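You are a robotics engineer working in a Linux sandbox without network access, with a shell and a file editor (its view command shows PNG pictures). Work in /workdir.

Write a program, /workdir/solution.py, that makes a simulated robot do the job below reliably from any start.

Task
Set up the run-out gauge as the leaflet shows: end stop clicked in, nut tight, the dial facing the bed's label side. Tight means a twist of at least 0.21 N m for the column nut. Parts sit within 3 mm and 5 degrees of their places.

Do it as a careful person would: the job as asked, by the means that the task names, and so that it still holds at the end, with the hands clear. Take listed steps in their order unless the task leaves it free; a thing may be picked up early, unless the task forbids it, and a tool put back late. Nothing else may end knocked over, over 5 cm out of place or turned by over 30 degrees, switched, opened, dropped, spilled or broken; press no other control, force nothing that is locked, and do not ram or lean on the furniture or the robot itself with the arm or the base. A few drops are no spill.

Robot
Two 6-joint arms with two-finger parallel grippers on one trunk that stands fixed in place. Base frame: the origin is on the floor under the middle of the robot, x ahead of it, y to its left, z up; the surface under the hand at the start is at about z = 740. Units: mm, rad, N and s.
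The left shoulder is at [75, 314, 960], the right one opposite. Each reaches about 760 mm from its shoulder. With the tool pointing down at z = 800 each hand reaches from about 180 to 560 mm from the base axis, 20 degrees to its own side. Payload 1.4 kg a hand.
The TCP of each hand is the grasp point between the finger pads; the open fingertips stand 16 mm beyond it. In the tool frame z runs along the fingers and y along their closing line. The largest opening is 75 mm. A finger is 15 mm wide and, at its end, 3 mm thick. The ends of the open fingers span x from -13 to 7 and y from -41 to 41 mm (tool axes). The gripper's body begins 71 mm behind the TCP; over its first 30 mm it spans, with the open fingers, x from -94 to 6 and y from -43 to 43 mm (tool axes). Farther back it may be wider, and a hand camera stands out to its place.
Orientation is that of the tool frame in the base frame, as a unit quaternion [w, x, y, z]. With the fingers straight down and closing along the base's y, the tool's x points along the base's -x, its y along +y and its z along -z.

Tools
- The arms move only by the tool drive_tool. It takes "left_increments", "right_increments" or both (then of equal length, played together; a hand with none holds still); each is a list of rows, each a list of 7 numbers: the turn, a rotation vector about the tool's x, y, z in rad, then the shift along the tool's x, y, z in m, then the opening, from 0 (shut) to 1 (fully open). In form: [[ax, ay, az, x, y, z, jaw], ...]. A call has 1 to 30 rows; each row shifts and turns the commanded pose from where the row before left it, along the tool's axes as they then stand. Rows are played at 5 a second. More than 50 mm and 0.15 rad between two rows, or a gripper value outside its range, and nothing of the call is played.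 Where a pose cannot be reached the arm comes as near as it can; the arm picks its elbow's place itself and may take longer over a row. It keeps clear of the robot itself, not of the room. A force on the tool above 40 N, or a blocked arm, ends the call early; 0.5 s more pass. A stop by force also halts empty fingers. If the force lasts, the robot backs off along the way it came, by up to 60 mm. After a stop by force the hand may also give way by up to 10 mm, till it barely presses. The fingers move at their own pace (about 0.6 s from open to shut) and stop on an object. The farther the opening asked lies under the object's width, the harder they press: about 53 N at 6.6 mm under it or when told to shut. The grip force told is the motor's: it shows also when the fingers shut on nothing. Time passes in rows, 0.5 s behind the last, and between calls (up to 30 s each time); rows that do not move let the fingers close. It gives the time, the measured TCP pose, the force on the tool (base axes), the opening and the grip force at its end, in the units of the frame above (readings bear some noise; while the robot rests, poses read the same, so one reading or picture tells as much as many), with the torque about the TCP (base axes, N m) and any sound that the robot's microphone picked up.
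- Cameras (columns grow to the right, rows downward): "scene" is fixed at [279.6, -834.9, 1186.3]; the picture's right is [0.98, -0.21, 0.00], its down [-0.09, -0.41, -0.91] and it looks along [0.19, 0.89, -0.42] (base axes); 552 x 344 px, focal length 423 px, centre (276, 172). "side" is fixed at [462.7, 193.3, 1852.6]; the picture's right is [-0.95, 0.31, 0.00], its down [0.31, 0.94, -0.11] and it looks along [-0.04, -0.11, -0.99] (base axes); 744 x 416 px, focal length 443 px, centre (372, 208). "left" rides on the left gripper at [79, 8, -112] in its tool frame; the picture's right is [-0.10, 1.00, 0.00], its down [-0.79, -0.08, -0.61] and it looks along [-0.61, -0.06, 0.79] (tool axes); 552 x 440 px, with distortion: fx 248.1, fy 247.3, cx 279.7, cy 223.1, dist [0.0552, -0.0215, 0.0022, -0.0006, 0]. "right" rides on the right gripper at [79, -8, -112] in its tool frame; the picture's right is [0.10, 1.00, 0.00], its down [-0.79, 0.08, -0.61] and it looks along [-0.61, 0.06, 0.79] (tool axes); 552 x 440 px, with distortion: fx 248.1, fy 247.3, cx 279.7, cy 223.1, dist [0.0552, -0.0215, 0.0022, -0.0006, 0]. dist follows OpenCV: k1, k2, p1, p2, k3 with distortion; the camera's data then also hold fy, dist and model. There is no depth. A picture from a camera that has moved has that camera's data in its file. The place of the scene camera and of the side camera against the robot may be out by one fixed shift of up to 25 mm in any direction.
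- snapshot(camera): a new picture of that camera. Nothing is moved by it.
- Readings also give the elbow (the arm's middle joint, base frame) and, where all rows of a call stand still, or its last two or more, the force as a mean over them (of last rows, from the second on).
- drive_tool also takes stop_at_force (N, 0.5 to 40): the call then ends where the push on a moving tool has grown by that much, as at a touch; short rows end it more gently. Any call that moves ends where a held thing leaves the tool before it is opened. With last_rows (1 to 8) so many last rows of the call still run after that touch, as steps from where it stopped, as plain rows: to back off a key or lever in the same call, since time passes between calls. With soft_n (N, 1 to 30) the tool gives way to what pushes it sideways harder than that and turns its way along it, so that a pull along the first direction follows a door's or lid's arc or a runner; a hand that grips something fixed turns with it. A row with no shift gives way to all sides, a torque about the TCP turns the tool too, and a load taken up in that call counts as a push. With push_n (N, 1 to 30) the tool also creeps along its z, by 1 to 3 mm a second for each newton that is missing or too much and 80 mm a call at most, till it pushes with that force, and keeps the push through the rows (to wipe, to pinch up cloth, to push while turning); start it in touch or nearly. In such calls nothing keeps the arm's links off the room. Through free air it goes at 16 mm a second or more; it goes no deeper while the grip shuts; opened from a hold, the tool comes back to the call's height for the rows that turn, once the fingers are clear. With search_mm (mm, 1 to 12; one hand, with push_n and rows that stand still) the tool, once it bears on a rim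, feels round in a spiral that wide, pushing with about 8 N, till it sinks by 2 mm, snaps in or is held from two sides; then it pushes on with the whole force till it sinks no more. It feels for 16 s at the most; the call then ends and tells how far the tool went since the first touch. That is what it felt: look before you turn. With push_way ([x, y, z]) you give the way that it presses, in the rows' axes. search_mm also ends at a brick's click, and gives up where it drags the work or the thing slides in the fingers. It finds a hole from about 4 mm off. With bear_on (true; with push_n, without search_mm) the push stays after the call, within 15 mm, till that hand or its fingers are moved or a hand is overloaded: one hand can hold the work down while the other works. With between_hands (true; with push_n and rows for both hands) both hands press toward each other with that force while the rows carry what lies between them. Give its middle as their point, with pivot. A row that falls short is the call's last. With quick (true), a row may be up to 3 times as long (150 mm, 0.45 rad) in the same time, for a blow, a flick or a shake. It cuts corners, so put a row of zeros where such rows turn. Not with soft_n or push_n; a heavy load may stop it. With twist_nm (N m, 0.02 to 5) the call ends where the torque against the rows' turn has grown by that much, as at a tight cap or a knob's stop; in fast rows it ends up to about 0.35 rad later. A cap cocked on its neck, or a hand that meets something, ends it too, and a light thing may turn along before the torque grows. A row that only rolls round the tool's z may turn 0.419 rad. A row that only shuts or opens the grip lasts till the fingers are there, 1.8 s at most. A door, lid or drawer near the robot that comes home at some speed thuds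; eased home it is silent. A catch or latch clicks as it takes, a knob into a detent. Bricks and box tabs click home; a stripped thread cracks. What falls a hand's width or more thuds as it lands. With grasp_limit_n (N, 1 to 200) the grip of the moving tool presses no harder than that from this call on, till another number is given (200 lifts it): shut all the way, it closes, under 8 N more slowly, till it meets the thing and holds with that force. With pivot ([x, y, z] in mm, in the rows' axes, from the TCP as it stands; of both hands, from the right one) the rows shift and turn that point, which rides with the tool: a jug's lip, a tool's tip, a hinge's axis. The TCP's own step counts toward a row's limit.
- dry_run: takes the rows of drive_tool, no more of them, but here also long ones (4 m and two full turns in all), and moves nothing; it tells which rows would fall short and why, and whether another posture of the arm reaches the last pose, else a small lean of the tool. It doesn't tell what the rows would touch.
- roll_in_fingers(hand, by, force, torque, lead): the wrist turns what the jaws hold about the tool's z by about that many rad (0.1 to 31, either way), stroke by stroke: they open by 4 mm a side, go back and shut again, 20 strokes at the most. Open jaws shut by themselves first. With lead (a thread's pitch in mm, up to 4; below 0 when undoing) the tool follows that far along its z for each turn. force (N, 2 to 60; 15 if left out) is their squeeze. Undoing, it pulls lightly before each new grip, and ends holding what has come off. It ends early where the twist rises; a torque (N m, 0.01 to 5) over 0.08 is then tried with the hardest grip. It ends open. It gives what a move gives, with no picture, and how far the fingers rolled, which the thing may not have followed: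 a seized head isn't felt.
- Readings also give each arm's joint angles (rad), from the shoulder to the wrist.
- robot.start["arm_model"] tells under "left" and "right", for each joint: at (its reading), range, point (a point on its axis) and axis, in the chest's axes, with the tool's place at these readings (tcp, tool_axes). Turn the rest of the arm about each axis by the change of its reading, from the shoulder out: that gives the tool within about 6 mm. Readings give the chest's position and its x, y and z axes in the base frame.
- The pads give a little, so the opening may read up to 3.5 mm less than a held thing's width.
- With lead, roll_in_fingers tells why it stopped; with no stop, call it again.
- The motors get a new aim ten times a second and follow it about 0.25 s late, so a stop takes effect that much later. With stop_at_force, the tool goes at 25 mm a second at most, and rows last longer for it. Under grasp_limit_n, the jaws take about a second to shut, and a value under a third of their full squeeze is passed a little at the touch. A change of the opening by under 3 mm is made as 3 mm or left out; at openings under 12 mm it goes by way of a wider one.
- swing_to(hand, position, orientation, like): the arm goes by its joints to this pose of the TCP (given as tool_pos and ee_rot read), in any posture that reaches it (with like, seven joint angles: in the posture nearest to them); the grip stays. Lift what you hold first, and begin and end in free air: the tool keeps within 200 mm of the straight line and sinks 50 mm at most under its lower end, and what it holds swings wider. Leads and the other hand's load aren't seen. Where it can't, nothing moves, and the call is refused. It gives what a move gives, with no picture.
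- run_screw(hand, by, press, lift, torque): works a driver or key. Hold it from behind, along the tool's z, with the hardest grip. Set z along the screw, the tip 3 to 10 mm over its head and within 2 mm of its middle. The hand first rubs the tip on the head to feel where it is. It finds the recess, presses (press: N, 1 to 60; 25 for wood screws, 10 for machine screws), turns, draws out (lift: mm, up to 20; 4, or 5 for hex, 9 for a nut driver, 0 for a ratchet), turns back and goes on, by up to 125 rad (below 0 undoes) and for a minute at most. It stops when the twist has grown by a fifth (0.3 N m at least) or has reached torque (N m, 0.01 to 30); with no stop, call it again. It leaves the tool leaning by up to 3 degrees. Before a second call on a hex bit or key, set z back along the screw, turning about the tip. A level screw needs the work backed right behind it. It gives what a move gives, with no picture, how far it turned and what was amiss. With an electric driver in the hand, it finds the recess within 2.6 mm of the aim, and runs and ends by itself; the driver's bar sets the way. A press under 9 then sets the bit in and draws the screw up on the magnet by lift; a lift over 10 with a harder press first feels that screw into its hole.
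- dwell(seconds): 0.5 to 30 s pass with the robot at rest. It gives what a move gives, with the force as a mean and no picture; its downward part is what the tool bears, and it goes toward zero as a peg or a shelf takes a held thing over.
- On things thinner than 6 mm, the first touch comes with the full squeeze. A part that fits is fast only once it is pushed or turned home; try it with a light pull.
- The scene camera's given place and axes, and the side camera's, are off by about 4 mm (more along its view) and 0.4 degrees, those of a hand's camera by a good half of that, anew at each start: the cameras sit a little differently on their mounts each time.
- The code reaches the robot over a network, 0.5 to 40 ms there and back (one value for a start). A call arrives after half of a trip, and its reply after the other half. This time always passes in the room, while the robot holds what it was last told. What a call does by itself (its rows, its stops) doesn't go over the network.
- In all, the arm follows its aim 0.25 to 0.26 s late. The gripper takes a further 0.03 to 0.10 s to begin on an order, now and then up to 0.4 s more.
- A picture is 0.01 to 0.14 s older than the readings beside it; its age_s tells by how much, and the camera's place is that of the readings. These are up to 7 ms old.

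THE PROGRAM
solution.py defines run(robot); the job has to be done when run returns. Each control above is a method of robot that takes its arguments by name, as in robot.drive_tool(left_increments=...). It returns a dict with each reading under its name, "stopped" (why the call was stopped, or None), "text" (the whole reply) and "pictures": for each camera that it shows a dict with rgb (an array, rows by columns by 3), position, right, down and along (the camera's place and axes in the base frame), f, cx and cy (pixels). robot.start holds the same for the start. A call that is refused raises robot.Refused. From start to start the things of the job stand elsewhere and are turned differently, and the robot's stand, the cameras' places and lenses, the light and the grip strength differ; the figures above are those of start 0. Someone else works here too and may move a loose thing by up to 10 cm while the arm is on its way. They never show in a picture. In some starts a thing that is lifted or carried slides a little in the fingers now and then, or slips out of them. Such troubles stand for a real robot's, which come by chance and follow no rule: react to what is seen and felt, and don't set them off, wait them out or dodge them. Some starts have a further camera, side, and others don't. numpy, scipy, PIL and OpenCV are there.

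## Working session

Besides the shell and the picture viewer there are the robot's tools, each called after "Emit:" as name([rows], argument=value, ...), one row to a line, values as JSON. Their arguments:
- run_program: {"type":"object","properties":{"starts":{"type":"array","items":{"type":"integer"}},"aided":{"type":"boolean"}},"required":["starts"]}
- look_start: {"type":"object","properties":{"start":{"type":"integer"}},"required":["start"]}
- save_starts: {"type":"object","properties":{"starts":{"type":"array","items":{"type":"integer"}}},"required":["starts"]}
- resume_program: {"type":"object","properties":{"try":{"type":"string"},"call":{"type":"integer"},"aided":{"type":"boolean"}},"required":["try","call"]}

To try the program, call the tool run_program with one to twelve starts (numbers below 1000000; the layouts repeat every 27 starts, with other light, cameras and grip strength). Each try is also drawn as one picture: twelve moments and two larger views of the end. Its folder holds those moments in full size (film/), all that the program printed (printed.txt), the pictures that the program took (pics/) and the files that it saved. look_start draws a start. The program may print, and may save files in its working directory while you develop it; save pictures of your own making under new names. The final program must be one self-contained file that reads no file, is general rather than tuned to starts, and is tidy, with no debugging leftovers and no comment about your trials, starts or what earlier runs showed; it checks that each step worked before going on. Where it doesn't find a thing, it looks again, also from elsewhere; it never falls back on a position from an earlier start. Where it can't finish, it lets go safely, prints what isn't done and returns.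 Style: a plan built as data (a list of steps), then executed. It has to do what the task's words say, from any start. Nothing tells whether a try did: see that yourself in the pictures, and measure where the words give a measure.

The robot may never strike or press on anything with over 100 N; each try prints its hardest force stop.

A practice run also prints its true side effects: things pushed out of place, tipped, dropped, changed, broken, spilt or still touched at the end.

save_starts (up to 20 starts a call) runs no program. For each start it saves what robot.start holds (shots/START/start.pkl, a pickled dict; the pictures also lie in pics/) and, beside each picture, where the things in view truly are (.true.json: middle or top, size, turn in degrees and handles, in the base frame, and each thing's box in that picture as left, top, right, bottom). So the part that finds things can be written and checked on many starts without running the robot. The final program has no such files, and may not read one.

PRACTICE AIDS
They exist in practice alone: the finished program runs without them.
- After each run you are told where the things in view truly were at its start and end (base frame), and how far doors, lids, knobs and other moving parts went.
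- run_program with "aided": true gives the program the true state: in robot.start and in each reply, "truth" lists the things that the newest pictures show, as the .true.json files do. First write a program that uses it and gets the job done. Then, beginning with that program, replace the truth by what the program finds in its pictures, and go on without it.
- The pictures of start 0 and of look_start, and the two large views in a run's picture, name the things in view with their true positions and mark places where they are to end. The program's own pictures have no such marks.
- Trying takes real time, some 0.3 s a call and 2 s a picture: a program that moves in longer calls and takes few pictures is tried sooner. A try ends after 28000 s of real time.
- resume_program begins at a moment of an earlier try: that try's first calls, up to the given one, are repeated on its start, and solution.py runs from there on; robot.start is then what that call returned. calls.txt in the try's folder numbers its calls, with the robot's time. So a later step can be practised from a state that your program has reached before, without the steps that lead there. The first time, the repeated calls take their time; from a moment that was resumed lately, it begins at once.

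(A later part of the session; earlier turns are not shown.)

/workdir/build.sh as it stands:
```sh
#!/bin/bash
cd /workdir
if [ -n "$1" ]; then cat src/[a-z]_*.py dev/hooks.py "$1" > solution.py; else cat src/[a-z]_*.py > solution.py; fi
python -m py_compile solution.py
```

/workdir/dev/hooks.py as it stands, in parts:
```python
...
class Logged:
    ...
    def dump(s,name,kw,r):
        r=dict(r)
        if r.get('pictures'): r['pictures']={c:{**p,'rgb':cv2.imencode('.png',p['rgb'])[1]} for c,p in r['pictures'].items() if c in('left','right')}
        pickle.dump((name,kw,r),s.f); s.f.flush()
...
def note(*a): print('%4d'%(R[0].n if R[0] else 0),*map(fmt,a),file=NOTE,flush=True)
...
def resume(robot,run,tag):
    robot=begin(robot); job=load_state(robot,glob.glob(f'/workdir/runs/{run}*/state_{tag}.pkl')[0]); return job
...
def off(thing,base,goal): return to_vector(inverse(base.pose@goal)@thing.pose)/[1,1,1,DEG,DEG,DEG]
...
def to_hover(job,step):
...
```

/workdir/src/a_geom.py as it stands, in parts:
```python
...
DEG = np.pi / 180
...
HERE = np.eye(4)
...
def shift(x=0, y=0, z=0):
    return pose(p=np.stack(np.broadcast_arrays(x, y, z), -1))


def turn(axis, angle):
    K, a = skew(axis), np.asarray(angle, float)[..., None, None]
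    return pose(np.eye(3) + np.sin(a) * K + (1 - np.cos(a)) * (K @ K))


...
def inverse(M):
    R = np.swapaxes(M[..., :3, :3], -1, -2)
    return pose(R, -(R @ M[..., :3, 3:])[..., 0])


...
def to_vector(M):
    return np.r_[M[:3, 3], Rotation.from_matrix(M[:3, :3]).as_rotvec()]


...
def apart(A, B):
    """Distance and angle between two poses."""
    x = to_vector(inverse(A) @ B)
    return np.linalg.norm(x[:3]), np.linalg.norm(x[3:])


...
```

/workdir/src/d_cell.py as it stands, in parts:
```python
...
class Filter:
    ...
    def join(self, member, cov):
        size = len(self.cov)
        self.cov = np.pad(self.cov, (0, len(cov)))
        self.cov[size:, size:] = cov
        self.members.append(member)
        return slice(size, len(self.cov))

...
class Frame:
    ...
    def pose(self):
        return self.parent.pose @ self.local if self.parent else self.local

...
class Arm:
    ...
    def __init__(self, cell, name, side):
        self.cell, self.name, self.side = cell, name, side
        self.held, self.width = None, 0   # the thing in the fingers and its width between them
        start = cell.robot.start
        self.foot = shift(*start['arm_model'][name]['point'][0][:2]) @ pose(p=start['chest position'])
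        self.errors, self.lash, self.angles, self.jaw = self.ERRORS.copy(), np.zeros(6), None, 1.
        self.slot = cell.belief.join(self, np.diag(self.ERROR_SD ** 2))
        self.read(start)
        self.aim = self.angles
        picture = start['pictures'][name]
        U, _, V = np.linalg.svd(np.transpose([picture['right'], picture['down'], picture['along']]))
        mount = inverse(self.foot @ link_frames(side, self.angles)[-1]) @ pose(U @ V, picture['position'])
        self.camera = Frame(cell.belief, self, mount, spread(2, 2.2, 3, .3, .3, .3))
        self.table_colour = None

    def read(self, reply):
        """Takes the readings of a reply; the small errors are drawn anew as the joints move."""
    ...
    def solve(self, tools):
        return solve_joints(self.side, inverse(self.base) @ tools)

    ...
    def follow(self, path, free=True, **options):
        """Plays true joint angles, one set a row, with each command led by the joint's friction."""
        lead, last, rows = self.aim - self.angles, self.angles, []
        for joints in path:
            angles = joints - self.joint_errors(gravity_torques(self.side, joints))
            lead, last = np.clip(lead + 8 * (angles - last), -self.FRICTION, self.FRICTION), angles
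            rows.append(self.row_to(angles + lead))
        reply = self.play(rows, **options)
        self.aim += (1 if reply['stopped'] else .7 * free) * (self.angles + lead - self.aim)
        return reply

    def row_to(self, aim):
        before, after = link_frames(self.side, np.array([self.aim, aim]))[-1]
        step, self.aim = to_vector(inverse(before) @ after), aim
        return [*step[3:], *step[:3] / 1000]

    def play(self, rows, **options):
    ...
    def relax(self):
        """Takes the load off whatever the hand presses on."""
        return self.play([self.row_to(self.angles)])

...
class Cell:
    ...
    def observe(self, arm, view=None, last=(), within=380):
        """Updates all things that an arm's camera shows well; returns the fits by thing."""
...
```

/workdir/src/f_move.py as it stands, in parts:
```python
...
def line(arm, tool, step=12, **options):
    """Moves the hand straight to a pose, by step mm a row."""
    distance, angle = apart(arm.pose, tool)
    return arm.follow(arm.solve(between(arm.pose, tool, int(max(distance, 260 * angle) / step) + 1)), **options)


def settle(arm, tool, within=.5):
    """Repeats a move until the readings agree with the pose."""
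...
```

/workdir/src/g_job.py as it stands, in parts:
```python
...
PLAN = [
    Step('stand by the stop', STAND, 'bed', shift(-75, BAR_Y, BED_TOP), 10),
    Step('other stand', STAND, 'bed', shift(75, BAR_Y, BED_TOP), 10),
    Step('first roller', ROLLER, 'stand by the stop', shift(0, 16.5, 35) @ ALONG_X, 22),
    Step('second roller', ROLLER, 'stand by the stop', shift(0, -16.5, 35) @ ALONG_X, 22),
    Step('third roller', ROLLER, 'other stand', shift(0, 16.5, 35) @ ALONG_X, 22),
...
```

```bash
cd /workdir && cat src/e_plan.py src/f_move.py
```

```text
# ------------------------------------------------------------------------------------------- planning

ROOM = 25.   # a clearance beyond this is as good as any
POST = Shape(9).rod(110, 0, 150).done()


def placed(balls, poses):
    return np.concatenate([apply(poses, balls[:, :3]), np.broadcast_to(balls[:, 3:], (len(poses), len(balls), 1))], -1)


def skin_balls(shape, step, radius):
    return np.pad(shape.skin(step), ((0, 0), (0, 1)), constant_values=radius)


def gaps(balls, solids):
    """The least gap between each set of balls and the solids."""
    least = np.full(len(balls), ROOM)
    low, high = balls[..., :3].min(1), balls[..., :3].max(1)
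    for shape, M in solids:
        corners = apply(M, np.array(box(*zip(shape.low, shape.high))))
        sets = np.flatnonzero(((low < corners.max(0) + ROOM) & (high > corners.min(0) - ROOM)).all(1))
        points = apply(inverse(M), balls[sets, :, :3])
        k, i = np.nonzero(((points > shape.low - ROOM) & (points < shape.high + ROOM)).all(-1))
        for part in np.array_split(np.arange(len(k)), len(k) // 20000 + 1) if len(k) else ():
            np.minimum.at(least, sets[k[part]], shape.gap(points[k[part], i[part]]) - balls[sets[k[part]], i[part], 3])
    return least


def clearance(cell, arm, balls, ignore=(), other=False):
    """The least gap from each set of balls to the table, the things, the unseen surroundings and the robot."""
    if not len(balls):
        return np.zeros(0)
    solids = [(t.shape, t.pose) for t in cell.things if t.known and t not in ignore and t is not arm.held]
    solids += [(TRUNK, HERE)] + [(POST, a.foot) for a in cell.arms] + (cell.other(arm).solids() if other else [])
    height = balls[..., 2] - TABLE
    outside = (balls[..., :2] @ cell.fence[:, :2].T + cell.fence[:, 2]).max(-1, initial=-1e3)
    free = np.minimum(height - cell.floor, np.maximum(75 + height / 4 - outside, height - 310)) - balls[..., 3]
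    return np.minimum(free.min(1), gaps(balls, solids))


def way_clearance(cell, arm, joints, ignore=()):
    """The clearance of the whole arm, with what it holds, at each set of joint angles."""
    frames = [arm.base @ F for F in link_frames(arm.side, joints)]
    balls = [placed(hand_balls(round(arm.opening)), frames[-1])]
    balls += [placed(skin_balls(LINKS[k], 40, 8), frames[k]) for k in (2, 3)]
    if arm.held:
        balls.append(placed(skin_balls(arm.held.shape, 8, 0), frames[-1] @ arm.held.local))
    return clearance(cell, arm, np.concatenate(balls, 1), ignore, True)


def joint_line(arm, a, b, step):
    """Joint angles from a (left out) to b, so many that the hand moves by step at most from one to the next."""
    tools = link_frames(arm.side, np.linspace(a, b, 9))[-1]
    length = 8 * max(max(distance, 260 * angle) for distance, angle in map(apart, tools, tools[1:]))
    return np.linspace(a, b, int(max(length, 220 * np.abs(b - a).max()) / step) + 2)[1:]


def find_way(cell, arm, tool):
    """Corners of a free way through joint space to a tool pose, or None."""
    ends = np.array([arm.joints, arm.solve(tool)])
    tools = arm.base @ link_frames(arm.side, ends)[-1]
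    end_room = way_clearance(cell, arm, ends)
    if end_room[1] < 2:
        return None

    @lru_cache(None)
    def is_free(a, b):
        joints = joint_line(arm, np.array(a), np.array(b), 16)
        points = (arm.base @ link_frames(arm.side, joints)[-1])[:, :3, 3]
        need = (end_room - 2 + .12 * np.linalg.norm(points[:, None] - tools[:, :3, 3], axis=-1)).min(1)
        return (way_clearance(cell, arm, joints) > np.minimum(need, 18)).all()

    def exits(M):
        inward = unit((arm.foot[:3, 3] - M[:3, 3]) * [1, 1, 0])
        poses = np.array([pose(p=up * Z + near * inward) @ M @ shift(z=-back) for up, near, back in (
            (50, 0, 0), (0, 0, 70), (60, 20, 50), (130, 30, 0), (110, 110, 0), (180, 90, 0), (20, 90, 40))])
        return [()] + [(tuple(q),) for q in arm.solve(poses[np.isfinite(arm.strain(poses))])]

    rest = arm.solve(rest_pose(arm))
    middles = [(), (tuple(rest),)] + [(tuple(np.clip(q, JOINT_LOW + .2, JOINT_HIGH - .2)),) for q in
                                      (ends.mean(0) + rest) / 2 + cell.rng.normal(0, .3, (6, 6))]
    first, last = [(tuple(q),) for q in ends]
    leave = [a for a in exits(tools[0]) if not a or is_free(*first, *a)]
    arrive = [b for b in exits(tools[1]) if not b or is_free(*b, *last)]
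    ways = [first + a + middle + b + last for a, middle, b in product(leave, middles, arrive)]
    for way in sorted(ways, key=lambda way: np.linalg.norm(np.diff(way, axis=0), axis=1).sum() + .15 * len(way)):
        if all(is_free(a, b) for a, b in zip(way, way[1:])):
            return np.array(way)
    return None


def rest_pose(arm):
    return shift(270, -arm.side * 320, 990) @ turn(Y, -15 * DEG) @ DOWN


SIGHT = np.array([-np.sin(18 * DEG), 0, np.cos(18 * DEG)])   # where the camera's view is free, tool axes
ATTITUDES = combine(spins(Z, 18), turn(Y, np.arange(0, -80, -12) * DEG), DOWN, turn(Z, np.arange(-75, 76, 25) * DEG))


def viewpoints(cell, arm, target, distance, liking, keep_off):
    """Free tool poses whose camera looks at a point, best first; liking gives a cost by line of sight."""
    sights, tools, costs = ATTITUDES[:, :3, :3] @ SIGHT, [], []
    for scale, cost in ((1, 0), (1.25, .5), (1.6, 1.2)):
        tools.append(pose(p=target - sights * distance * scale) @ ATTITUDES @ pose(p=-arm.camera.local[:3, 3]))
        moved = np.linalg.norm(arm.solve(tools[-1]) - arm.joints, axis=1)
        costs.append(cost + liking(sights) + .5 * arm.strain(tools[-1]) + .15 * moved)
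    tools, costs = np.concatenate(tools), np.concatenate(costs)
    order = np.argsort(costs)[:min(400, np.isfinite(costs).sum())]
    for batch in np.array_split(order, len(order) // 25 + 1) if len(order) else ():
        room = gaps(placed(hand_balls(round(arm.opening)), tools[batch]), keep_off)
        yield from tools[batch[np.minimum(room, way_clearance(cell, arm, arm.solve(tools[batch]))) > 18]]


@dataclass
class Move:
    """What to do next with a part: a grip on it (in its frame), and where it is to be first."""
    what: str   # 'pick', 'fit', 'set down' or 'hand over'
    cost: float
    arm: Arm = None
    tool: np.ndarray = None
    width: float = 0
    place: np.ndarray = None   # in the room, or for a fit in the frame of the goal


class Route:
    """The cheapest way to get a part to its goal: in one grip, or with set-downs or a hand-over."""
    SET_DOWN, HAND_OVER = 2.5, 4.
    IN_THE_AIR = combine(shift((340, 410, 410), (0, -70, 70), (940, 970, 970)),
                         pose(Rotation.random(700, random_state=1).as_matrix()))

    def __init__(self, cell, thing, goal, depth):
        self.cell, self.thing, self.kind, self.depth = cell, thing, thing.kind, depth
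        self.goals = goal @ self.kind.symmetry
        self.to_go = {arm: self.stance(arm, self.goals, self.kind.tools, self.kind.widths, depth).min(1)
                      + self.kind.costs for arm in cell.arms}
        self.stations = None

    def stance(self, arm, places, tools, widths, depth):
        """Costs of gripping or letting go, by grip and by the part's place."""
        tools = (places[None] @ tools[:, None]).reshape(-1, 4, 4)
        widths, cost = np.repeat(widths, len(places)), arm.strain(tools)
        low = apply(tools, np.array([[7, 0, 16], [-94, 0, -38], [106, 0, -100]]))[..., 2].min(1) < TABLE
        cost[low | (tools[:, 2, 2] > .2)] = np.inf
        k = np.flatnonzero(np.isfinite(cost))
        cost[k] += .3 * (arm.strain(shift(z=depth + 15) @ tools[k]) + arm.strain(tools[k] @ shift(z=-50)))
        cost[k] += (np.arccos(np.clip(-tools[k, 2, 2], -1, 1)) / (45 * DEG)) ** 2
        for width in np.unique(widths):
            k, room = np.flatnonzero(np.isfinite(cost) & (widths == width)), ROOM
            for opening, up, back in ((opening_for(width), 0, 0), (width, 0, 0), (opening_for(width), 0, 30)):
                balls = placed(hand_balls(opening), shift(z=up) @ tools[k] @ shift(z=-back))
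                room = np.minimum(room, clearance(self.cell, arm, balls, [self.thing]))
                cost[k[room < 1.2]] = np.inf
                k, room = k[room >= 1.2], room[room >= 1.2]
            cost[k] += 2 / room
        return cost.reshape(-1, len(places))

    def free_spots(self):
        """A few places on the table, among the things, with the most room round them."""
        x, y = np.meshgrid(np.arange(220, 620, 12), np.arange(-420, 520, 12))
        spots = np.c_[x.ravel(), y.ravel(), np.full(x.size, TABLE + 6)]
        room = np.minimum(85, 45 + self.kind.shape.radius - (spots[:, :2] @ self.cell.field[:, :2].T
                                                             + self.cell.field[:, 2]).max(1) * 2)
        for other in self.cell.things:
            if other.known and other is not self.thing:
                room = np.minimum(room, other.shape.gap(apply(inverse(other.pose), spots)))
        chosen = []
        for arm, reach in product(self.cell.arms, (290, 420)):
            worth = room - .12 * np.abs(np.linalg.norm(spots[:, :2] - arm.foot[:2, 3], axis=1) - reach)
            best = np.argmax(np.where(room > self.kind.shape.radius + 8, worth, -1e3))
            if room[best] > self.kind.shape.radius + 8:
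                chosen.append(spots[best] * [1, 1, 0])
        return np.unique(chosen, axis=0).reshape(-1, 3)

    def add_stations(self):
        """Lets the cost to go of every grip profit from setting the part down and taking it anew."""
        kind, self.stations = self.kind, np.zeros((0, 4, 4))
        rests = [pose(p=-apply(M, kind.shape.centre[None])[0] * [1, 1, 0]) @ M for M in kind.stands]
        if rests:
            self.stations = combine(pose(p=self.free_spots()), spins(Z, 18), rests)
        if len(self.stations):
            at = {arm: self.stance(arm, self.stations, kind.tools, kind.widths, 5) + .3 * kind.costs[:, None]
                  for arm in self.cell.arms}
            for _ in range(2):
                self.from_station = np.min([(at[arm] + self.to_go[arm][:, None]).min(0) for arm in at], 0)
                for arm in at:
                    self.to_go[arm] = np.minimum(self.to_go[arm], self.SET_DOWN + (at[arm] + self.from_station).min(1))

    def hand_overs(self, giver, tools, widths):
        """For each of the giver's grips, the best hand-over."""
        taker, kind = self.cell.other(giver), self.kind
        best = np.argsort(self.to_go[taker])[:max(12, 160 // len(kind.symmetry))]
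        best = best[np.isfinite(self.to_go[taker][best])]
        if not len(best):
            return [Move('hand over', np.inf)] * len(tools)
        takes, grips = combine(kind.symmetry, kind.tools[best]), np.tile(best, len(kind.symmetry))
        places = self.IN_THE_AIR @ pose(p=-kind.shape.centre)
        take_cost = np.array([taker.strain(places @ take) for take in takes]) + self.to_go[taker][grips, None]
        moves = []
        for tool, width in zip(tools, widths):
            cost = take_cost + giver.strain(places @ tool)
            room = np.zeros(len(takes))
            for wide in np.unique(kind.widths[grips]):
                k = np.flatnonzero((kind.widths[grips] == wide) & np.isfinite(cost.min(1)))
                if len(k):
                    room[k] = np.min([gaps(placed(hand_balls(a), takes[k]), hand_solids(tool, b)) for a, b in (
                        (opening_for(wide), width), (wide, opening_for(width)), (wide, width))], 0)
            cost += np.where(room > 4, 10 / np.maximum(room, 4), np.inf)[:, None] + self.HAND_OVER
            moves.append(Move('hand over', np.inf))
            for k, s in zip(*np.unravel_index(np.argsort(cost, None)[:15], cost.shape)):
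                if np.isfinite(cost[k, s]) and self.can_meet(giver, places[s] @ tool, places[s] @ takes[k]):
                    moves[-1] = Move('hand over', cost[k, s], taker, takes[k], kind.widths[grips[k]], places[s])
                    break
        return moves

    def can_meet(self, giver, give, take):
        """Whether both hands have room at these poses and can back off from them."""
        for arm, tool in ((giver, give), (self.cell.other(giver), take)):
            tools = tool @ shift(z=(0, -70))
            if not np.isfinite(arm.strain(tools)).all() or clearance(
                    self.cell, arm, placed(hand_balls(FULL_OPENING), tools), [self.thing]).min() < 18:
                return False
        return True

    def pick(self):
        """The grip to begin with."""
        kind, places, moves = self.kind, self.thing.pose @ self.kind.symmetry, []
        lift = self.depth if self.thing.parent else 5
        cost = {arm: self.stance(arm, places, kind.tools, kind.widths, lift) + .5 * kind.costs[:, None]
                for arm in self.cell.arms}

        def move(arm, grip, to_go):
            return Move('pick', cost[arm][grip].min() + to_go, arm,
                        kind.symmetry[cost[arm][grip].argmin()] @ kind.tools[grip], kind.widths[grip])

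        def best():
            for arm in cost:
                grip = np.argmin(cost[arm].min(1) + self.to_go[arm])
                moves.append(move(arm, grip, self.to_go[arm][grip]))
            return min(moves, key=lambda m: m.cost)

        if best().cost > self.SET_DOWN + 3.5:
            self.add_stations()
        if best().cost > self.HAND_OVER + 5:
            for arm in cost:
                grips = np.argsort(cost[arm].min(1))[:24]
                grips = grips[np.isfinite(cost[arm].min(1)[grips])]
                for grip, over in zip(grips, self.hand_overs(arm, kind.tools[grips], kind.widths[grips])):
                    moves.append(move(arm, grip, over.cost))
        return best()

    def carry(self, arm, width):
        """Where to take the part from the grip that the arm has on it."""
        tool, widths = inverse(self.thing.local)[None], np.array([width])
        cost = self.stance(arm, self.goals, tool, widths, self.depth)[0]
        moves = [Move('fit', cost.min(), arm, place=self.kind.symmetry[cost.argmin()])]
        if moves[0].cost > self.SET_DOWN + 4:
            if self.stations is None:
                self.add_stations()
            if len(self.stations):
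                places = combine(self.stations, self.kind.symmetry[:2])
                cost = self.stance(arm, places, tool, widths, 5)[0] + self.SET_DOWN
                cost += np.repeat(self.from_station, len(places) // len(self.stations))
                moves.append(Move('set down', cost.min(), arm, place=places[cost.argmin()]))
        if min(m.cost for m in moves) > self.HAND_OVER + 4:
            moves += self.hand_overs(arm, tool, widths)
        return min(moves, key=lambda m: m.cost)



# --------------------------------------------------------------------------------------------- motion

def travel(cell, arm, tool):
    """Takes the hand through free air to a pose; the other hand makes room if it has to."""
    way = find_way(cell, arm, tool)
    if way is None and not cell.other(arm).held and park(cell, cell.other(arm)):
        way = find_way(cell, arm, tool)
    if way is None:
        raise Trouble(f'no free way for the {arm.name} hand')
    follow_way(arm, way)


def follow_way(arm, way):
    legs = [np.r_[joint_line(arm, a, b, 30), [b]] for a, b in zip(way, way[1:])]
    stopped = arm.follow(np.vstack(legs))['stopped']
    if stopped:
        raise Trouble(f'the {arm.name} arm was stopped on its way: {stopped}')


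def park(cell, arm):
    """Takes a hand to its resting place; True if it has moved."""
    way = find_way(cell, arm, rest_pose(arm)) if apart(arm.pose, rest_pose(arm))[0] > 30 else None
    if way is not None:
        follow_way(arm, way)
    return way is not None


def line(arm, tool, step=12, **options):
    """Moves the hand straight to a pose, by step mm a row."""
    distance, angle = apart(arm.pose, tool)
    return arm.follow(arm.solve(between(arm.pose, tool, int(max(distance, 260 * angle) / step) + 1)), **options)


def settle(arm, tool, within=.5):
    """Repeats a move until the readings agree with the pose."""
    for _ in range(5):
        distance, angle = apart(arm.pose, tool)
        if max(distance, 60 * angle) < within:
            break
        line(arm, tool)


def look_at(cell, arm, target, distance, liking, keep_off=()):
    """Points an arm's camera at a target; False if there is no way to."""
    for tool in islice(viewpoints(cell, arm, target, distance, liking, keep_off), 4):
        way = find_way(cell, arm, tool)
        if way is not None:
            follow_way(arm, way)
            return True
    return False


def from_above(sights):
    return 6 * (1 + sights[:, 2])


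def approach(cell, arm, grip):
    """Takes the open hand to a place behind a grip, from which its camera sees the thing."""
    tools = np.array([shift(z=up) @ grip @ shift(z=-back) for up, back in ((10, 60), (25, 40), (0, 45), (0, 30))])
    for tool in tools[np.isfinite(arm.strain(tools))]:
        if way_clearance(cell, arm, arm.solve(tool[None]))[0] > 6:
            return travel(cell, arm, tool)
    travel(cell, arm, tools[-1])
```

```bash
cd /workdir && cat src/g_job.py dev/hooks.py dev/r1.py dev/r2.py dev/r3.py dev/sim.py dev/ov.py
```

```text
# -------------------------------------------------------------------------------------------- the job

@dataclass(eq=False)
class Step:
    """One part of the leaflet: its name, its kind, what it goes on and where, and how it is seated."""
    name: str
    kind: Kind
    base: str
    goal: np.ndarray
    depth: float   # how far over its seat the part is free
    seat: str = 'set'


PLAN = [
    Step('stand by the stop', STAND, 'bed', shift(-75, BAR_Y, BED_TOP), 10),
    Step('other stand', STAND, 'bed', shift(75, BAR_Y, BED_TOP), 10),
    Step('first roller', ROLLER, 'stand by the stop', shift(0, 16.5, 35) @ ALONG_X, 22),
    Step('second roller', ROLLER, 'stand by the stop', shift(0, -16.5, 35) @ ALONG_X, 22),
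    Step('third roller', ROLLER, 'other stand', shift(0, 16.5, 35) @ ALONG_X, 22),
    Step('fourth roller', ROLLER, 'other stand', shift(0, -16.5, 35) @ ALONG_X, 22),
    Step('end stop', STOP, 'bed', shift(-128.5, BAR_Y, BED_TOP), 12, 'click'),
    Step('column', COLUMN, 'bed', shift(0, 36, SOCKET_TOP), 27),
    Step('test bar', BAR, 'bed', shift(-.5, BAR_Y, 65.2) @ ALONG_X, 16, 'slide'),
    Step('dial arm', DIAL_ARM, 'column', shift(0, -29, 48.5), 31),
    Step('nut', NUT, 'column', shift(z=62.5), 17, 'screw'),
    Step('dial', DIAL, 'dial arm', shift(0, -29, 14), 38),
]
SURVEY = ((300, 380, 0, 0), (470, 340, 0, 10), (470, 120, -15, 10), (310, 130, -20, 0))   # x, y, heading, tilt
LOOSE = (BED, RACK, HOLDER, REST, STAND, STAND, DIAL, DIAL_ARM, NUT)
STORED = ((HOLDER, COLUMN, shift(z=42)), (HOLDER, STOP, shift(-62, 0, 42)), (REST, BAR, shift(z=24.5) @ ALONG_X),
          *((RACK, ROLLER, shift(0, y, 35) @ ALONG_X) for y in (-69, -23, 23, 69)))


class Job:
    def __init__(self, robot):
        self.cell = cell = Cell(robot)
        stores = {kind: cell.add(kind) for kind in LOOSE}
        for store, kind, where in STORED:
            cell.add(kind, stores[store], where, spread(.5, .5, 2 if kind is BAR else .5, 1, 1, 2))
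        self.built = {'bed': stores[BED]}

    # ------------------------------------------------------------------------------------- looking

    def survey(self):
        """Finds all things and learns the arms' errors on the way."""
        cell = self.cell
        for arm in cell.arms:
            cell.check_mount(arm, View(cell.robot.start['pictures'][arm.name]))
            arm.set_opening(24)
        for arm in cell.arms:
            park(cell, cell.other(arm))
            for x, y, heading, tilt in SURVEY:
                attitude = turn(Z, -arm.side * heading * DEG) @ turn(Y, -tilt * DEG) @ DOWN
                travel(cell, arm, shift(x, -arm.side * y, 965) @ attitude)
                cell.scan(arm)
        for thing in cell.things:
            if thing.lost:
                self.search(thing)
        cell.belief.cov *= 4
        cell.fence_in()

    def search(self, thing):
        """Looks for a lost thing where it was last seen or glimpsed, and then all over the table."""
        cell, tried = self.cell, []
        spots = [np.array([x, y, TABLE]) for y in (-130, 130, -360, 380) for x in (320, 560)]
        while thing.lost:
            hints = [spot for _, spot in sorted(thing.hints, key=lambda hint: -hint[0])] if len(tried) < 5 else []
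            fresh = [spot for spot in hints + spots if all(np.linalg.norm(spot - old) > 60 for old in tried)]
            if not fresh:
                raise Trouble(f'the {thing.kind.name} is not to be found')
            tried.append(fresh[0])
            arm = self.nearest_arm(fresh[0])
            park(cell, cell.other(arm))
            if look_at(cell, arm, fresh[0], 250 + thing.shape.radius / 2, from_above):
                cell.scan(arm)

    def nearest_arm(self, point):
        return min((arm for arm in self.cell.arms if not arm.held), key=lambda arm: np.linalg.norm(point - arm.foot[:3, 3]))

    def inspect(self, thing):
        """Has a close look at a loose thing."""
        cell, arm = self.cell, self.nearest_arm(thing.middle)
        park(cell, cell.other(arm))
        if look_at(cell, arm, thing.middle, 190 + thing.shape.radius / 2, from_above):
            view = self.sight(arm, thing)
            cell.tell_from_twins(arm, view, thing)

    def sight(self, arm, thing):
        """Makes sure that a thing is where it is believed to be."""
        view = self.cell.snapshot(arm)
        thing.loosen(thing.cov_in_room(.7, .7, 0, 0, 0, 1))
        result = self.cell.observe(arm, view, [thing])[thing]
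        if not result or result.found < SEEN:
            raise Trouble(f'the {thing.kind.name} is not where it was')
        return view

    def watch(self, arm, target, solids):
        """Sends the other hand to look at a target from the side; returns the arms whose cameras show it."""
        cell, other = self.cell, self.cell.other(arm)
        own = unit(target - arm.camera.pose[:3, 3])
        blockers = [(shape, pose(p=-target) @ M, 3) for shape, M in arm.solids() + solids]
        blockers += [(t.shape, pose(p=-target) @ t.pose, 0) for t in cell.things
                     if t.known and t.shape.gap(apply(inverse(t.pose), target[None]))[0] > 12]

        def liking(sights):
            hidden = ~unhidden(-200 * sights, blockers)
            return 2.5 * (sights @ own) ** 2 + 4 * (sights[:, 2] + .55) ** 2 + 10 * hidden

        return [arm, other] if look_at(cell, other, target, 175, liking, solids) else [arm]

    # ------------------------------------------------------------------------------------ handling

    def pick(self, thing, move, lift):
        """Grips a thing and lifts it straight up."""
        cell, arm = self.cell, move.arm
        park(cell, cell.other(arm))
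        arm.set_opening(opening_for(move.width))
        approach(cell, arm, thing.pose @ move.tool)
        cell.check_mount(arm, self.sight(arm, thing))
        for back in (30, 12):
            settle(arm, thing.pose @ move.tool @ shift(z=-back), 1.5)
            cell.observe(arm, last=[thing])
        settle(arm, thing.pose @ move.tool, .7)
        cell.observe(arm, last=[thing])
        settle(arm, thing.pose @ move.tool, .7)
        self.grip(arm, thing, move)
        line(arm, shift(z=lift) @ arm.pose, 6, free=False)
        self.check_hold(arm)

    def grip(self, arm, thing, move):
        arm.set_opening(0)
        if not move.width - 5 < arm.opening < move.width + 2.5:
            raise Trouble(f'the fingers shut to {arm.opening:.0f} mm on the {thing.kind.name}')
        thing.attach(arm)
        arm.held, arm.width, thing.fitted = thing, move.width, False
        thing.loosen(arm.cov_of_held(.5, 1.5, .5, 3, 1.5, 3))
        self.cell.belief.learn(thing, arm, inverse(move.tool), np.linalg.inv(arm.cov_of_held(30, .4, 30, 1.5, 60, 1.5)))

    def check_hold(self, arm):
        """Sees how the thing now sits in the fingers."""
        thing = arm.held
        thing.loosen(arm.cov_of_held(1, .1, 1, .3, 3, .3))
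        result = self.cell.observe(arm, last=[thing])[thing]
        if not result or result.found < SEEN:
            raise Trouble(f'the {thing.kind.name} has slipped')

    def let_go(self, arm, base):
        """Opens the fingers and backs off."""
        thing = arm.held
        arm.relax()
        thing.attach(base)
        arm.held = None
        arm.set_opening(opening_for(arm.width))
        thing.loosen(thing.cov_in_room(.7, .7, 1, 1.5, 1.5, 1.5))
        line(arm, arm.pose @ shift(z=-35), 8)

    def fetch(self, step):
        """Gets the step's part into a hand, in a grip that can fit it; returns that move."""
        cell = self.cell
        thing = min((t for t in cell.things if t.kind is step.kind and not t.fitted), key=lambda t: t.middle[0])
        if not isinstance(thing.parent, Arm) and step.kind.twins is not Kind.twins:
            self.inspect(thing)
        for _ in range(8):
            route = Route(cell, thing, self.built[step.base].pose @ step.goal, step.depth)
            if not isinstance(thing.parent, Arm):
                move = route.pick()
                if not np.isfinite(move.cost):
                    raise Trouble(f'no hand can grip the {thing.kind.name}')
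                self.pick(thing, move, step.depth + 15 if thing.parent else 25)
            move = route.carry(thing.parent, thing.parent.width)
            if not np.isfinite(move.cost):
                raise Trouble(f'the {thing.kind.name} cannot be brought to its place')
            if move.what == 'fit':
                return move
            raise Trouble(move.what)

    def align(self, arm, eyes, base, goal, height):
        """Steers the held part by sight to a height over its goal."""
        thing = arm.held
        for _ in range(6):
            for eye in eyes:
                self.cell.observe(eye, last=[base, thing])
            wanted = shift(z=height) @ base.pose @ goal
            miss = thing.pose[:3, 3] - wanted[:3, 3]
            if np.hypot(*miss[:2]) < .35 and abs(miss[2]) < 1.5 and apart(thing.pose, wanted)[1] < .6 * DEG:
                break
            settle(arm, wanted @ inverse(thing.local), .4)

    def height(self, thing, base, goal):
        return thing.pose[2, 3] - (base.pose @ goal)[2, 3]

    def fit(self, step, move):
        cell, arm, thing, base = self.cell, move.arm, move.arm.held, self.built[step.base]
        goal = step.goal @ move.place

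        def tool(height):
            return shift(z=height) @ base.pose @ goal @ inverse(thing.local)

        park(cell, cell.other(arm))
        travel(cell, arm, tool(step.depth + 14))
        self.check_hold(arm)
        joint = (base.pose @ goal)[:3, 3] + 8 * Z
        room = hand_solids(tool(0), FULL_OPENING) + hand_solids(tool(0) @ shift(z=-40), FULL_OPENING)
        eyes = self.watch(arm, joint, room)
        self.align(arm, eyes, base, goal, step.depth + 4)
        for height in np.r_[np.arange(step.depth - 3, 0, -6), -3]:
            reply = line(arm, tool(height), 3, free=False)
            note(step.name, height, self.height(thing, base, goal), reply[f'{arm.name}_contact_force'], reply.get('sound'))
        for eye in eyes:
            cell.observe(eye, last=[base, thing])
        note('seated', to_vector(inverse(base.pose @ goal) @ thing.pose) / [1, 1, 1, DEG, DEG, DEG])
        self.let_go(arm, base)
        for eye in eyes:
            cell.observe(eye, last=[base, thing])
        note('released', to_vector(inverse(base.pose @ goal) @ thing.pose) / [1, 1, 1, DEG, DEG, DEG])
        thing.move(inverse(move.place))
        thing.fitted, self.built[step.name] = True, thing

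    def do(self, step):
        self.fit(step, self.fetch(step))


# ======================= dev hooks
import pickle, os, time, traceback, builtins
np.set_printoptions(precision=2,suppress=True,linewidth=200)
exec(open('/workdir/dev/draw.py').read())
class Logged:
    def __init__(s,robot):
        s.robot=robot; s.start=robot.start; s.Refused=robot.Refused; s.n=0; s.f=open('log.pkl','wb'); s.last=robot.start; s.truth=robot.start.get('truth'); s.dump('start',{},robot.start)
    def dump(s,name,kw,r):
        r=dict(r)
        if r.get('pictures'): r['pictures']={c:{**p,'rgb':cv2.imencode('.png',p['rgb'])[1]} for c,p in r['pictures'].items() if c in('left','right')}
        pickle.dump((name,kw,r),s.f); s.f.flush()
    def __getattr__(s,name):
        def call(**kw):
            r=getattr(s.robot,name)(**kw); s.n+=1; s.dump(name,kw,r)
            if name!='snapshot': s.last=r
            elif r.get('truth'): s.truth=r['truth']
            return r
        return call
class Pk(pickle.Pickler):
    def persistent_id(s,o):
        if isinstance(o,Logged): return 'robot'
        if isinstance(o,Kind): return 'K'+o.name
        if isinstance(o,Step): return 'P'+o.name
        if isinstance(o,Shape):
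            for k in KINDS:
                if k.shape is o: return 'S'+k.name
class Un(pickle.Unpickler):
    def persistent_load(s,i):
        if i=='robot': return s.robot
        if i[0]=='P': return [p for p in PLAN if p.name==i[1:]][0]
        k=[k for k in KINDS if k.name==i[1:]][0]
        return k if i[0]=='K' else k.shape
    def find_class(s,m,n): return globals()[n] if n in('Job','Cell','Arm','Thing','Frame','Filter','Move') else super().find_class(m,n)
KINDS=[BED,RACK,REST,HOLDER,STAND,ROLLER,STOP,COLUMN,BAR,DIAL_ARM,NUT,DIAL]
import types, sys
_m=types.ModuleType('solmod'); sys.modules['solmod']=_m
for _c in (Job,Cell,Arm,Thing,Frame,Filter,Move): _c.__module__='solmod'; setattr(_m,_c.__name__,_c)
NOTE=open('notes.txt','w'); R=[None]; T0=time.time()
def fmt(a):
    if isinstance(a,(float,np.floating)): return '%.2f'%a
    if isinstance(a,(list,np.ndarray)) and len(a) and isinstance(a[0],(float,np.floating)): return '['+' '.join('%.1f'%x for x in a)+']'
    return str(a)
def note(*a): print('%4d'%(R[0].n if R[0] else 0),*map(fmt,a),file=NOTE,flush=True)
def save_state(job,tag):
    Pk(open('state_%s.pkl'%tag,'wb')).dump(job); note('== state',tag,'call',R[0].n+R[0].base,'real %.0fs'%(time.time()-T0))
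    open('state_%s.call'%tag,'w').write(str(R[0].n+R[0].base))
def load_state(robot,path):
    u=Un(open(path,'rb')); u.robot=robot; robot.base=int(open(path.replace('.pkl','.call')).read()); return u.load()
os.makedirs('ov',exist_ok=True)
_observe=Cell.observe
def observe(self,arm,view=None,last=(),within=380):
    view=view or self.snapshot(arm); before={t:inverse(arm.camera.pose)@t.pose for t in last}
    fits=_observe(self,arm,view,last,within)
    cv2.imwrite('ov/%04d.jpg'%R[0].n,overlay(self,arm,view,2,fits),[cv2.IMWRITE_JPEG_QUALITY,88])
    note('   see',arm.name[0],' '.join('%s %s'%(t.kind.name.split()[-1],'%.2f/%.2f d%.1f'%(fits[t].found,fits[t].shown,t.kind.distance(before[t],fits[t].pose)) if fits.get(t) else 'none') for t in last))
    return fits
Cell.observe=observe
_pick=Job.pick
def pick(self,thing,move,*a):
    note('pick',thing.kind.name,move.arm.name,'cost',move.cost,'tilt %.0f'%(np.arccos(-(thing.pose@move.tool)[2,2])/DEG),'w',move.width,'at',thing.middle); _pick(self,thing,move,*a)
    note('held, off plan',to_vector(move.tool@thing.local)/[1,1,1,DEG,DEG,DEG],'opening',move.arm.opening)
Job.pick=pick
def begin(robot):
    robot=R[0]=Logged(robot); robot.base=0; return robot
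def resume(robot,run,tag):
    robot=begin(robot); job=load_state(robot,glob.glob(f'/workdir/runs/{run}*/state_{tag}.pkl')[0]); return job
import glob
def off(thing,base,goal): return to_vector(inverse(base.pose@goal)@thing.pose)/[1,1,1,DEG,DEG,DEG]
def words(r): return ' | '.join(l for l in r['text'].split('\n') if not l.startswith(('left','right','chest','time')))[:400]
def guarded(f):
    def run(robot):
        try: f(robot)
        except Exception: note(traceback.format_exc()); print(traceback.format_exc()[-200:])
    return run
def to_hover(job,step):
    cell=job.cell; move=job.fetch(step)
    arm,thing,base=move.arm,move.arm.held,job.built[step.base]; goal=step.goal@move.place
    tool=lambda h: shift(z=h)@base.pose@goal@inverse(thing.local)
    park(cell,cell.other(arm)); travel(cell,arm,tool(step.depth+14)); job.check_hold(arm)
    eyes=job.watch(arm,(base.pose@goal)[:3,3]+8*Z,hand_solids(tool(0),75)+hand_solids(tool(0)@shift(z=-40),75))
    for e in eyes: cell.observe(e,last=[base,thing])
    return arm,thing,base,goal,tool,eyes
def run(robot):
    robot=begin(robot); job=Job(robot)
    try:
        job.survey(); save_state(job,0)
        for i,step in enumerate(PLAN[:8]):
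            job.do(step); save_state(job,i+1)
    except Exception:
        note(traceback.format_exc()); print(traceback.format_exc()[-300:])
@guarded
def run(robot):
    job=resume(robot,'014',0); cell=job.cell; step=PLAN[0]
    arm,thing,base,goal,tool,eyes=to_hover(job,step)
    for k,(dx,dy) in enumerate(((0,0),(0,0),(1.5,0),(0,1.5),(-1.5,-1),(2.5,0),(0,-2.5),(0,0))):
        settle(arm,shift(dx,dy)@tool(step.depth+4),1.)
        for e in eyes: cell.observe(e,last=[base,thing])
        note('before',off(thing,base,goal))
        t=cell.robot.last['time']
        r=arm.play([np.zeros(6)]*2,push_n=8,search_mm=4,push_way=list(-arm.pose[2,:3]))
        note('%.1fs'%(r['time']-t),words(r),r['left_contact_force'],off(thing,base,goal))
        for e in eyes: cell.observe(e,last=[base,thing])
        note('after',off(thing,base,goal))
        arm.aim=arm.angles.copy(); a=arm.pose.copy()
        r=arm.play([np.zeros(6)]*2); note('zero rows',arm.pose[:3,3]-a[:3,3],r['left_contact_force'])
        r=line(arm,shift(z=16)@a,4,free=False); note('up16',arm.pose[:3,3]-a[:3,3],r['left_contact_force'])
@guarded
def run(robot):
    job=resume(robot,'014',0); cell=job.cell; arm=cell.arms[0]; rng=np.random.default_rng(0)
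    for M in (shift(420,150,860)@turn(Z,-20*DEG)@DOWN, shift(560,100,870)@turn(Z,-25*DEG)@turn(Y,-30*DEG)@DOWN@turn(Z,30*DEG)):
        travel(cell,arm,M); q=arm.aim.copy(); P0=link_frames(-1,q)[-1]
        def go(qs,**kw):
            arm.play([arm.row_to(a) for a in qs],**kw); P=link_frames(-1,arm.angles)[-1]
            return np.r_[P[:3,3]-P0[:3,3],(arm.angles-q)/DEG]
        def report(name,f,n=8):
            E=np.array([f() for _ in range(n)]); note(name,'mean',E.mean(0)[:3],'sd',E.std(0)[:3],'joint mean',str(E.mean(0)[3:]),'sd',str(E.std(0)[3:]))
        d=np.array([1,-1.5,1,1,1,1])*DEG
        report('same way, 3 rows',lambda:go([q+1.5*d,q+1.5*d,q+d,q+.5*d,q]))
        report('same way, 12 rows',lambda:go([q+1.5*d]+[q+d*k/8 for k in range(12,-1,-1)]))
        report('dither 10',lambda:go([q+d*(-1)**k*k/9 for k in range(9,-1,-1)]))
        report('dither slow',lambda:go([q+d*(-1)**k*k/7*.8 for k in range(7,-1,-1) for _ in (0,1)]))
        report('tiny',lambda:go([q+rng.normal(0,1e-4,6)]))
        report('same way, force stop',lambda:go([q+1.5*d,q+1.5*d,q+d,q+.5*d,q],stop_at_force=30))
        report('same way + 3 still',lambda:go([q+1.5*d,q+1.5*d,q+d,q+.5*d,q,q,q,q]))
exec(open('/workdir/dev/lib.py').read())
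import traceback
VERB='-v' in sys.argv
def note(*a):
    if VERB: print(*a)
class Sim:
    class Refused(Exception): pass
    def __init__(s,n):
        s.start=Fake(n).start; s.n=0; s.t=0; s.side={'left':-1,'right':1}; s.r={k:v for k,v in s.start.items() if k!='pictures'}; s.block={'left':0,'right':0}
        s.foot={h:shift(*s.start['arm_model'][h]['point'][0][:2])@pose(p=s.start['chest position']) for h in s.side}
        s.cmd={h:link_frames(s.side[h],np.delete(s.start[h+'_joint angles'],2))[-1] for h in s.side}; s.q={h:np.delete(s.start[h+'_joint angles'],2) for h in s.side}
    def drive_tool(s,**kw):
        s.n+=1; r=s.r=dict(s.r); r['stopped']=None; r['text']=''
        for h in s.side:
            for row in kw.get(h+'_increments',()):
                assert np.linalg.norm(row[3:6])<=.05 and np.linalg.norm(row[:3])<=.15,row
                s.cmd[h]=s.cmd[h]@from_vector(np.r_[np.array(row[3:6])*1000,row[:3]]); q=solve_joints(s.side[h],s.cmd[h]); s.t+=.2
                assert apart(link_frames(s.side[h],q)[-1],s.cmd[h])[0]<1 and (q>JOINT_LOW-.05).all() and (q<JOINT_HIGH+.05).all(),q
                s.q[h]=q+np.clip(s.q[h]-q,-Arm.FRICTION,Arm.FRICTION)
                if row[6]*75>s.block[h]: s.block[h]=0
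                r[h+'_grip_width']=max(row[6]*75,s.block[h])
            r[h+'_joint angles']=np.insert(s.q[h],2,0); r[h+'_tool_pos']=(s.foot[h]@link_frames(s.side[h],s.q[h])[-1])[:3,3]
        s.t+=.5
        return r
good=Fit(HERE,0,0,.9,.9,0,0)
Cell.snapshot=lambda s,arm:None
Cell.check_mount=Cell.tell_from_twins=lambda *a:None
Cell.observe=lambda s,arm,view=None,last=(),within=0:{t:good for t in s.things}
Cell.scan=lambda s,arm:None
_g=Job.grip
def g(s,arm,thing,move): s.cell.robot.block[arm.name]=move.width; _g(s,arm,thing,move)
Job.grip=g
def layout(n):
    T={}
    for m in (n%27,n%27+27):
        if m<40:
            for t in truth(m):
                if t['name'] in NAMES and not any(u['name']==t['name'] and np.linalg.norm(np.subtract(u['centre'],t['centre']))<30 for u in T.values()): T[len(T)]=t
        break
    return list(T.values())
def place(job,n):
    T=truth(n)
    for th in job.cell.things:
        if th.parent: continue
        c=[t for t in T if NAMES.get(t['name']) is th.kind]
        if not c:
            kids={RACK:'steel roller',HOLDER:'square column',REST:'test bar'}.get(th.kind); c=[t for t in T if t['name']==kids]
            if not c or (th.kind is RACK and len(c)<4): raise KeyError(th.kind.name)
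            c=[{**c[0],'centre':np.mean([t['centre'] for t in c],0)}]
        else: T.remove(c[0])
        M=shift(*c[0]['centre'][:2])@turn(Z,c[0]['yaw']*DEG)
        th.put(None,M@shift(y=-12)@DIAL.stands[1]@(turn(Z,np.pi) if n%27 in(19,22) else HERE) if th.kind is DIAL else M@th.kind.stands[0],0); th.lost=False
if __name__=='__main__':
  for n in [int(a) for a in sys.argv[1:] if a[0]!='-']:
    t0=time.time(); job=Job(Sim(n)); bad=[]
    try: place(job,n)
    except KeyError as e: print(n,'no truth for',e); continue
    try:
        job.survey()
        for step in PLAN: bad=step.name; job.do(step)
        bad='ok'
    except Trouble as e: bad=f'{bad}: {e} '+str([f'{f.name}' for f in traceback.extract_tb(e.__traceback__)][2:])
    print(n,bad,'calls',job.cell.robot.n,'robot %.0fs real %.0fs'%(job.cell.robot.t,time.time()-t0),flush=True)
import sys,glob,cv2,numpy as np
sys.path.insert(0,'/workdir/dev'); from mont import mont
d=glob.glob(f'/workdir/runs/{sys.argv[1]}*')[0]; crop=[300,60,800,520]; k=1; cols=3; ims=[]
for a in sys.argv[2:]:
    if ',' in a: crop=list(map(int,a.split(',')))
    elif a[0]=='x': k=float(a[1:])
    elif a[0]=='c': cols=int(a[1:])
    else:
        im=cv2.imread(f'{d}/ov/{int(a):04d}.jpg')[crop[1]:crop[3],crop[0]:crop[2]]; im=cv2.resize(im,None,fx=k,fy=k,interpolation=cv2.INTER_AREA if k<1 else cv2.INTER_CUBIC); cv2.putText(im,a,(3,18),0,.6,(0,255,255),2); ims.append(im)
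mont(ims,min(cols,len(ims)),'/workdir/v/t.png')
```

View /workdir/start0/pics/000_scene.png

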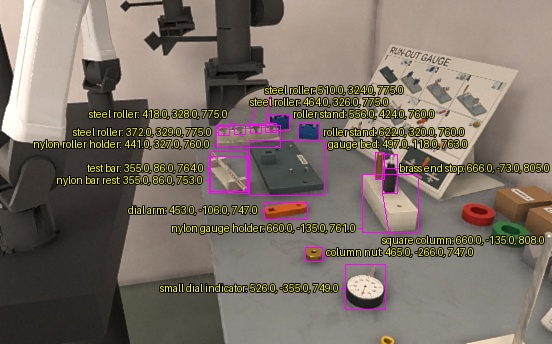

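```bash
cd /workdir && python - <<'E'
import re
p='src/d_cell.py'; s=open(p).read()
s=s.replace("""        reply = self.play(rows, **options)
        self.aim += (1 if reply['stopped'] else .7 * free) * (self.angles + lead - self.aim)
        return reply
""","""        self.stale += .08 + (np.abs(last - self.angles).sum() / .25) ** 2
        reply = self.play(rows, **options)
        gain = 1 if reply['stopped'] else free * self.stale / (1 + self.stale)
        self.aim, self.stale = self.aim + gain * (self.angles + lead - self.aim), self.stale * (1 - gain)
        return reply
""")
s=s.replace("""        self.aim = self.angles
""","""        self.aim, self.stale = self.angles, 1.   # the command less the arm's droop, and the doubt about that droop
""")
open(p,'w').write(s)
p='src/f_move.py'; s=open(p).read()
a=s.index('def settle'); b=s.index('def look_at')
s=s[:a]+'''def settle(arm, tool, within=1.2):
    """Repeats a move until the readings agree with the pose."""
    for _ in range(3):
        distance, angle = apart(arm.pose, tool)
        if max(distance, 60 * angle) < within:
            break
        line(arm, tool, 6)


'''+s[b:]
open(p,'w').write(s)
E
cat > dev/r4.py <<'E'
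def insert(job,arm,base,goal,depth,err=HERE,press=7):
    thing=arm.held; seat=err@base.pose@goal; hold=inverse(thing.local); axis=pose(p=seat[:3,3])
    height=job.height(thing,base,goal); radius=0; a=np.arange(1,9)*np.pi/4; trace=[]
    for k in range(12):
        z=np.linspace(height,height-press,3)[[1,2,2,2,2,2,2,2]] if radius<1.2 else np.full(8,height-press)
        path=axis@shift(radius*np.cos(a),radius*np.sin(a),z)@turn(Z,.5*DEG*radius*np.sin(a*2+k))@inverse(axis)@seat@hold
        r=arm.follow(arm.solve(path),free=False)
        before,height=height,job.height(thing,base,goal); o=off(thing,base,goal)
        trace.append('r%.1f h%.1f (%.1f %.1f) F%.0f'%(radius,height,o[0],o[1],r[arm.name+'_contact_force'][2]))
        if height<.7: break
        radius=1 if before-height>3 else radius+.7
    note(' | '.join(trace))
@guarded
def run(robot):
    job=resume(robot,'014',0); cell=job.cell; step=PLAN[0]
    for a in cell.arms: a.stale=1.
    arm,thing,base,goal,tool,eyes=to_hover(job,step)
    for k,(dx,dy) in enumerate(((0,0),(0,0),(1.5,0),(0,1.5),(-1.5,-1),(2.5,0),(0,-2.5),(-2.5,2),(0,0))):
        line(arm,tool(step.depth+4),5)
        for e in eyes: cell.observe(e,last=[base,thing])
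        note('before',(dx,dy),off(thing,base,goal))
        insert(job,arm,base,goal,step.depth,shift(dx,dy))
        arm.relax()
        for e in eyes: cell.observe(e,last=[base,thing])
        note('after',off(thing,base,goal),'bed',base.pose[:3,3])
        if k<8: line(arm,shift(z=16)@arm.pose,4,free=False)
    # stiffness
    D=[]; M=arm.pose.copy(); aim0=arm.aim.copy()
    for d in [(0,0,-8),(0,0,-16),(0,0,-24),(0,0,-32),(0,0,-40),(0,0,-20),(6,0,-20),(12,0,-20),(-6,0,-20),(-12,0,-20),(0,6,-20),(0,12,-20),(0,-6,-20),(0,-12,-20),(0,0,-20),(0,0,-5)]:
        r=arm.play([arm.row_to(aim0+arm.solve(shift(*d)@M)-arm.solve(M))]+[np.zeros(6)]*3)
        w=np.r_[r[arm.name+'_contact_force'],r[arm.name+'_torque']]
        D.append((arm.aim.copy(),arm.angles.copy(),w)); note(d,str(w),str((arm.aim-arm.angles)/DEG),to_vector(inverse(M)@arm.pose)/[1,1,1,DEG,DEG,DEG])
    for j in range(6):
        for sgn in (1,-1):
            r=arm.play([arm.row_to(aim0+arm.solve(shift(z=-15)@M)-arm.solve(M)+np.eye(6)[j]*sgn*(1.2 if j<3 else 3)*DEG)]+[np.zeros(6)]*3)
            w=np.r_[r[arm.name+'_contact_force'],r[arm.name+'_torque']]
            D.append((arm.aim.copy(),arm.angles.copy(),w)); note(j,sgn,str(w),str((arm.aim-arm.angles)/DEG),to_vector(inverse(M)@arm.pose)/[1,1,1,DEG,DEG,DEG])
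    pickle.dump((arm.side,D),open('stiff.pkl','wb'))
    arm.relax()
    for e in eyes: cell.observe(e,last=[base,thing])
E
./build.sh dev/r4.py; cat runs/014*/state_0.call; ls runs
```

```text
20003_start1
004_start0
005_start0
006_start0
007_start19
008_start19
009_start1
009_start2
009_start3
010_start1
011_start0
011_start10
011_start13
011_start19
011_start23
012_start3
013_start3
014_start3
015_start3
016_start3
```

Emit:
resume_program(try="014_start3", call=20)

```text
start 3: the program ran to its end; ended at 179 s after 137 calls; force stops 0; side effects: runout stand is still touched; picture: runs/017_start3/film.png
truly, at the start (base frame, mm): gauge bed middle [443.0, 79.0, 763.0], turned -81.0 degrees; roller stand middle [481.0, 448.0, 760.0], turned -8.0 degrees; roller stand middle [293.0, 236.0, 760.0], turned -113.0 degrees; steel roller middle [412.0, 282.0, 775.0], turned -81.0 degrees; steel roller middle [458.0, 290.0, 775.0], turned -81.0 degrees; steel roller middle [503.0, 297.0, 775.0], turned -81.0 degrees; steel roller middle [548.0, 305.0, 775.0], turned -81.0 degrees; square column middle [546.0, -205.0, 808.0], turned -70.0 degrees; test bar middle [306.0, 61.0, 764.0], turned -85.0 degrees; dial arm middle [354.0, -113.0, 747.0], turned -175.0 degrees; small dial indicator middle [416.0, -209.0, 749.0], turned -116.0 degrees; brass end stop middle [525.0, -146.0, 805.0], turned -70.0 degrees; column nut middle [300.0, -125.0, 747.0], turned 82.0 degrees; nylon bar rest middle [306.0, 61.0, 753.0], turned -85.0 degrees; nylon roller holder middle [480.0, 293.0, 760.0], turned -81.0 degrees; nylon gauge holder middle [546.0, -205.0, 761.0], turned -70.0 degrees
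truly, at the end (base frame, mm): gauge bed middle [443.0, 79.0, 763.0], turned -81.0 degrees; roller stand middle [481.0, 448.0, 760.0], turned -8.0 degrees; roller stand middle [410.0, 150.0, 780.0], turned -82.0 degrees; steel roller middle [412.0, 282.0, 775.0], turned -81.0 degrees; steel roller middle [458.0, 290.0, 775.0], turned -81.0 degrees; steel roller middle [503.0, 297.0, 775.0], turned -81.0 degrees; steel roller middle [548.0, 305.0, 775.0], turned -81.0 degrees; square column middle [546.0, -205.0, 808.0], turned -70.0 degrees; test bar middle [306.0, 61.0, 764.0], turned -85.0 degrees; dial arm middle [354.0, -113.0, 747.0], turned -175.0 degrees; small dial indicator middle [416.0, -209.0, 749.0], turned -116.0 degrees; brass end stop middle [525.0, -146.0, 805.0], turned -70.0 degrees; column nut middle [300.0, -125.0, 747.0], turned 82.0 degrees; nylon bar rest middle [306.0, 61.0, 753.0], turned -85.0 degrees; nylon roller holder middle [480.0, 293.0, 760.0], turned -81.0 degrees; nylon gauge holder middle [546.0, -205.0, 761.0], turned -70.0 degrees
```

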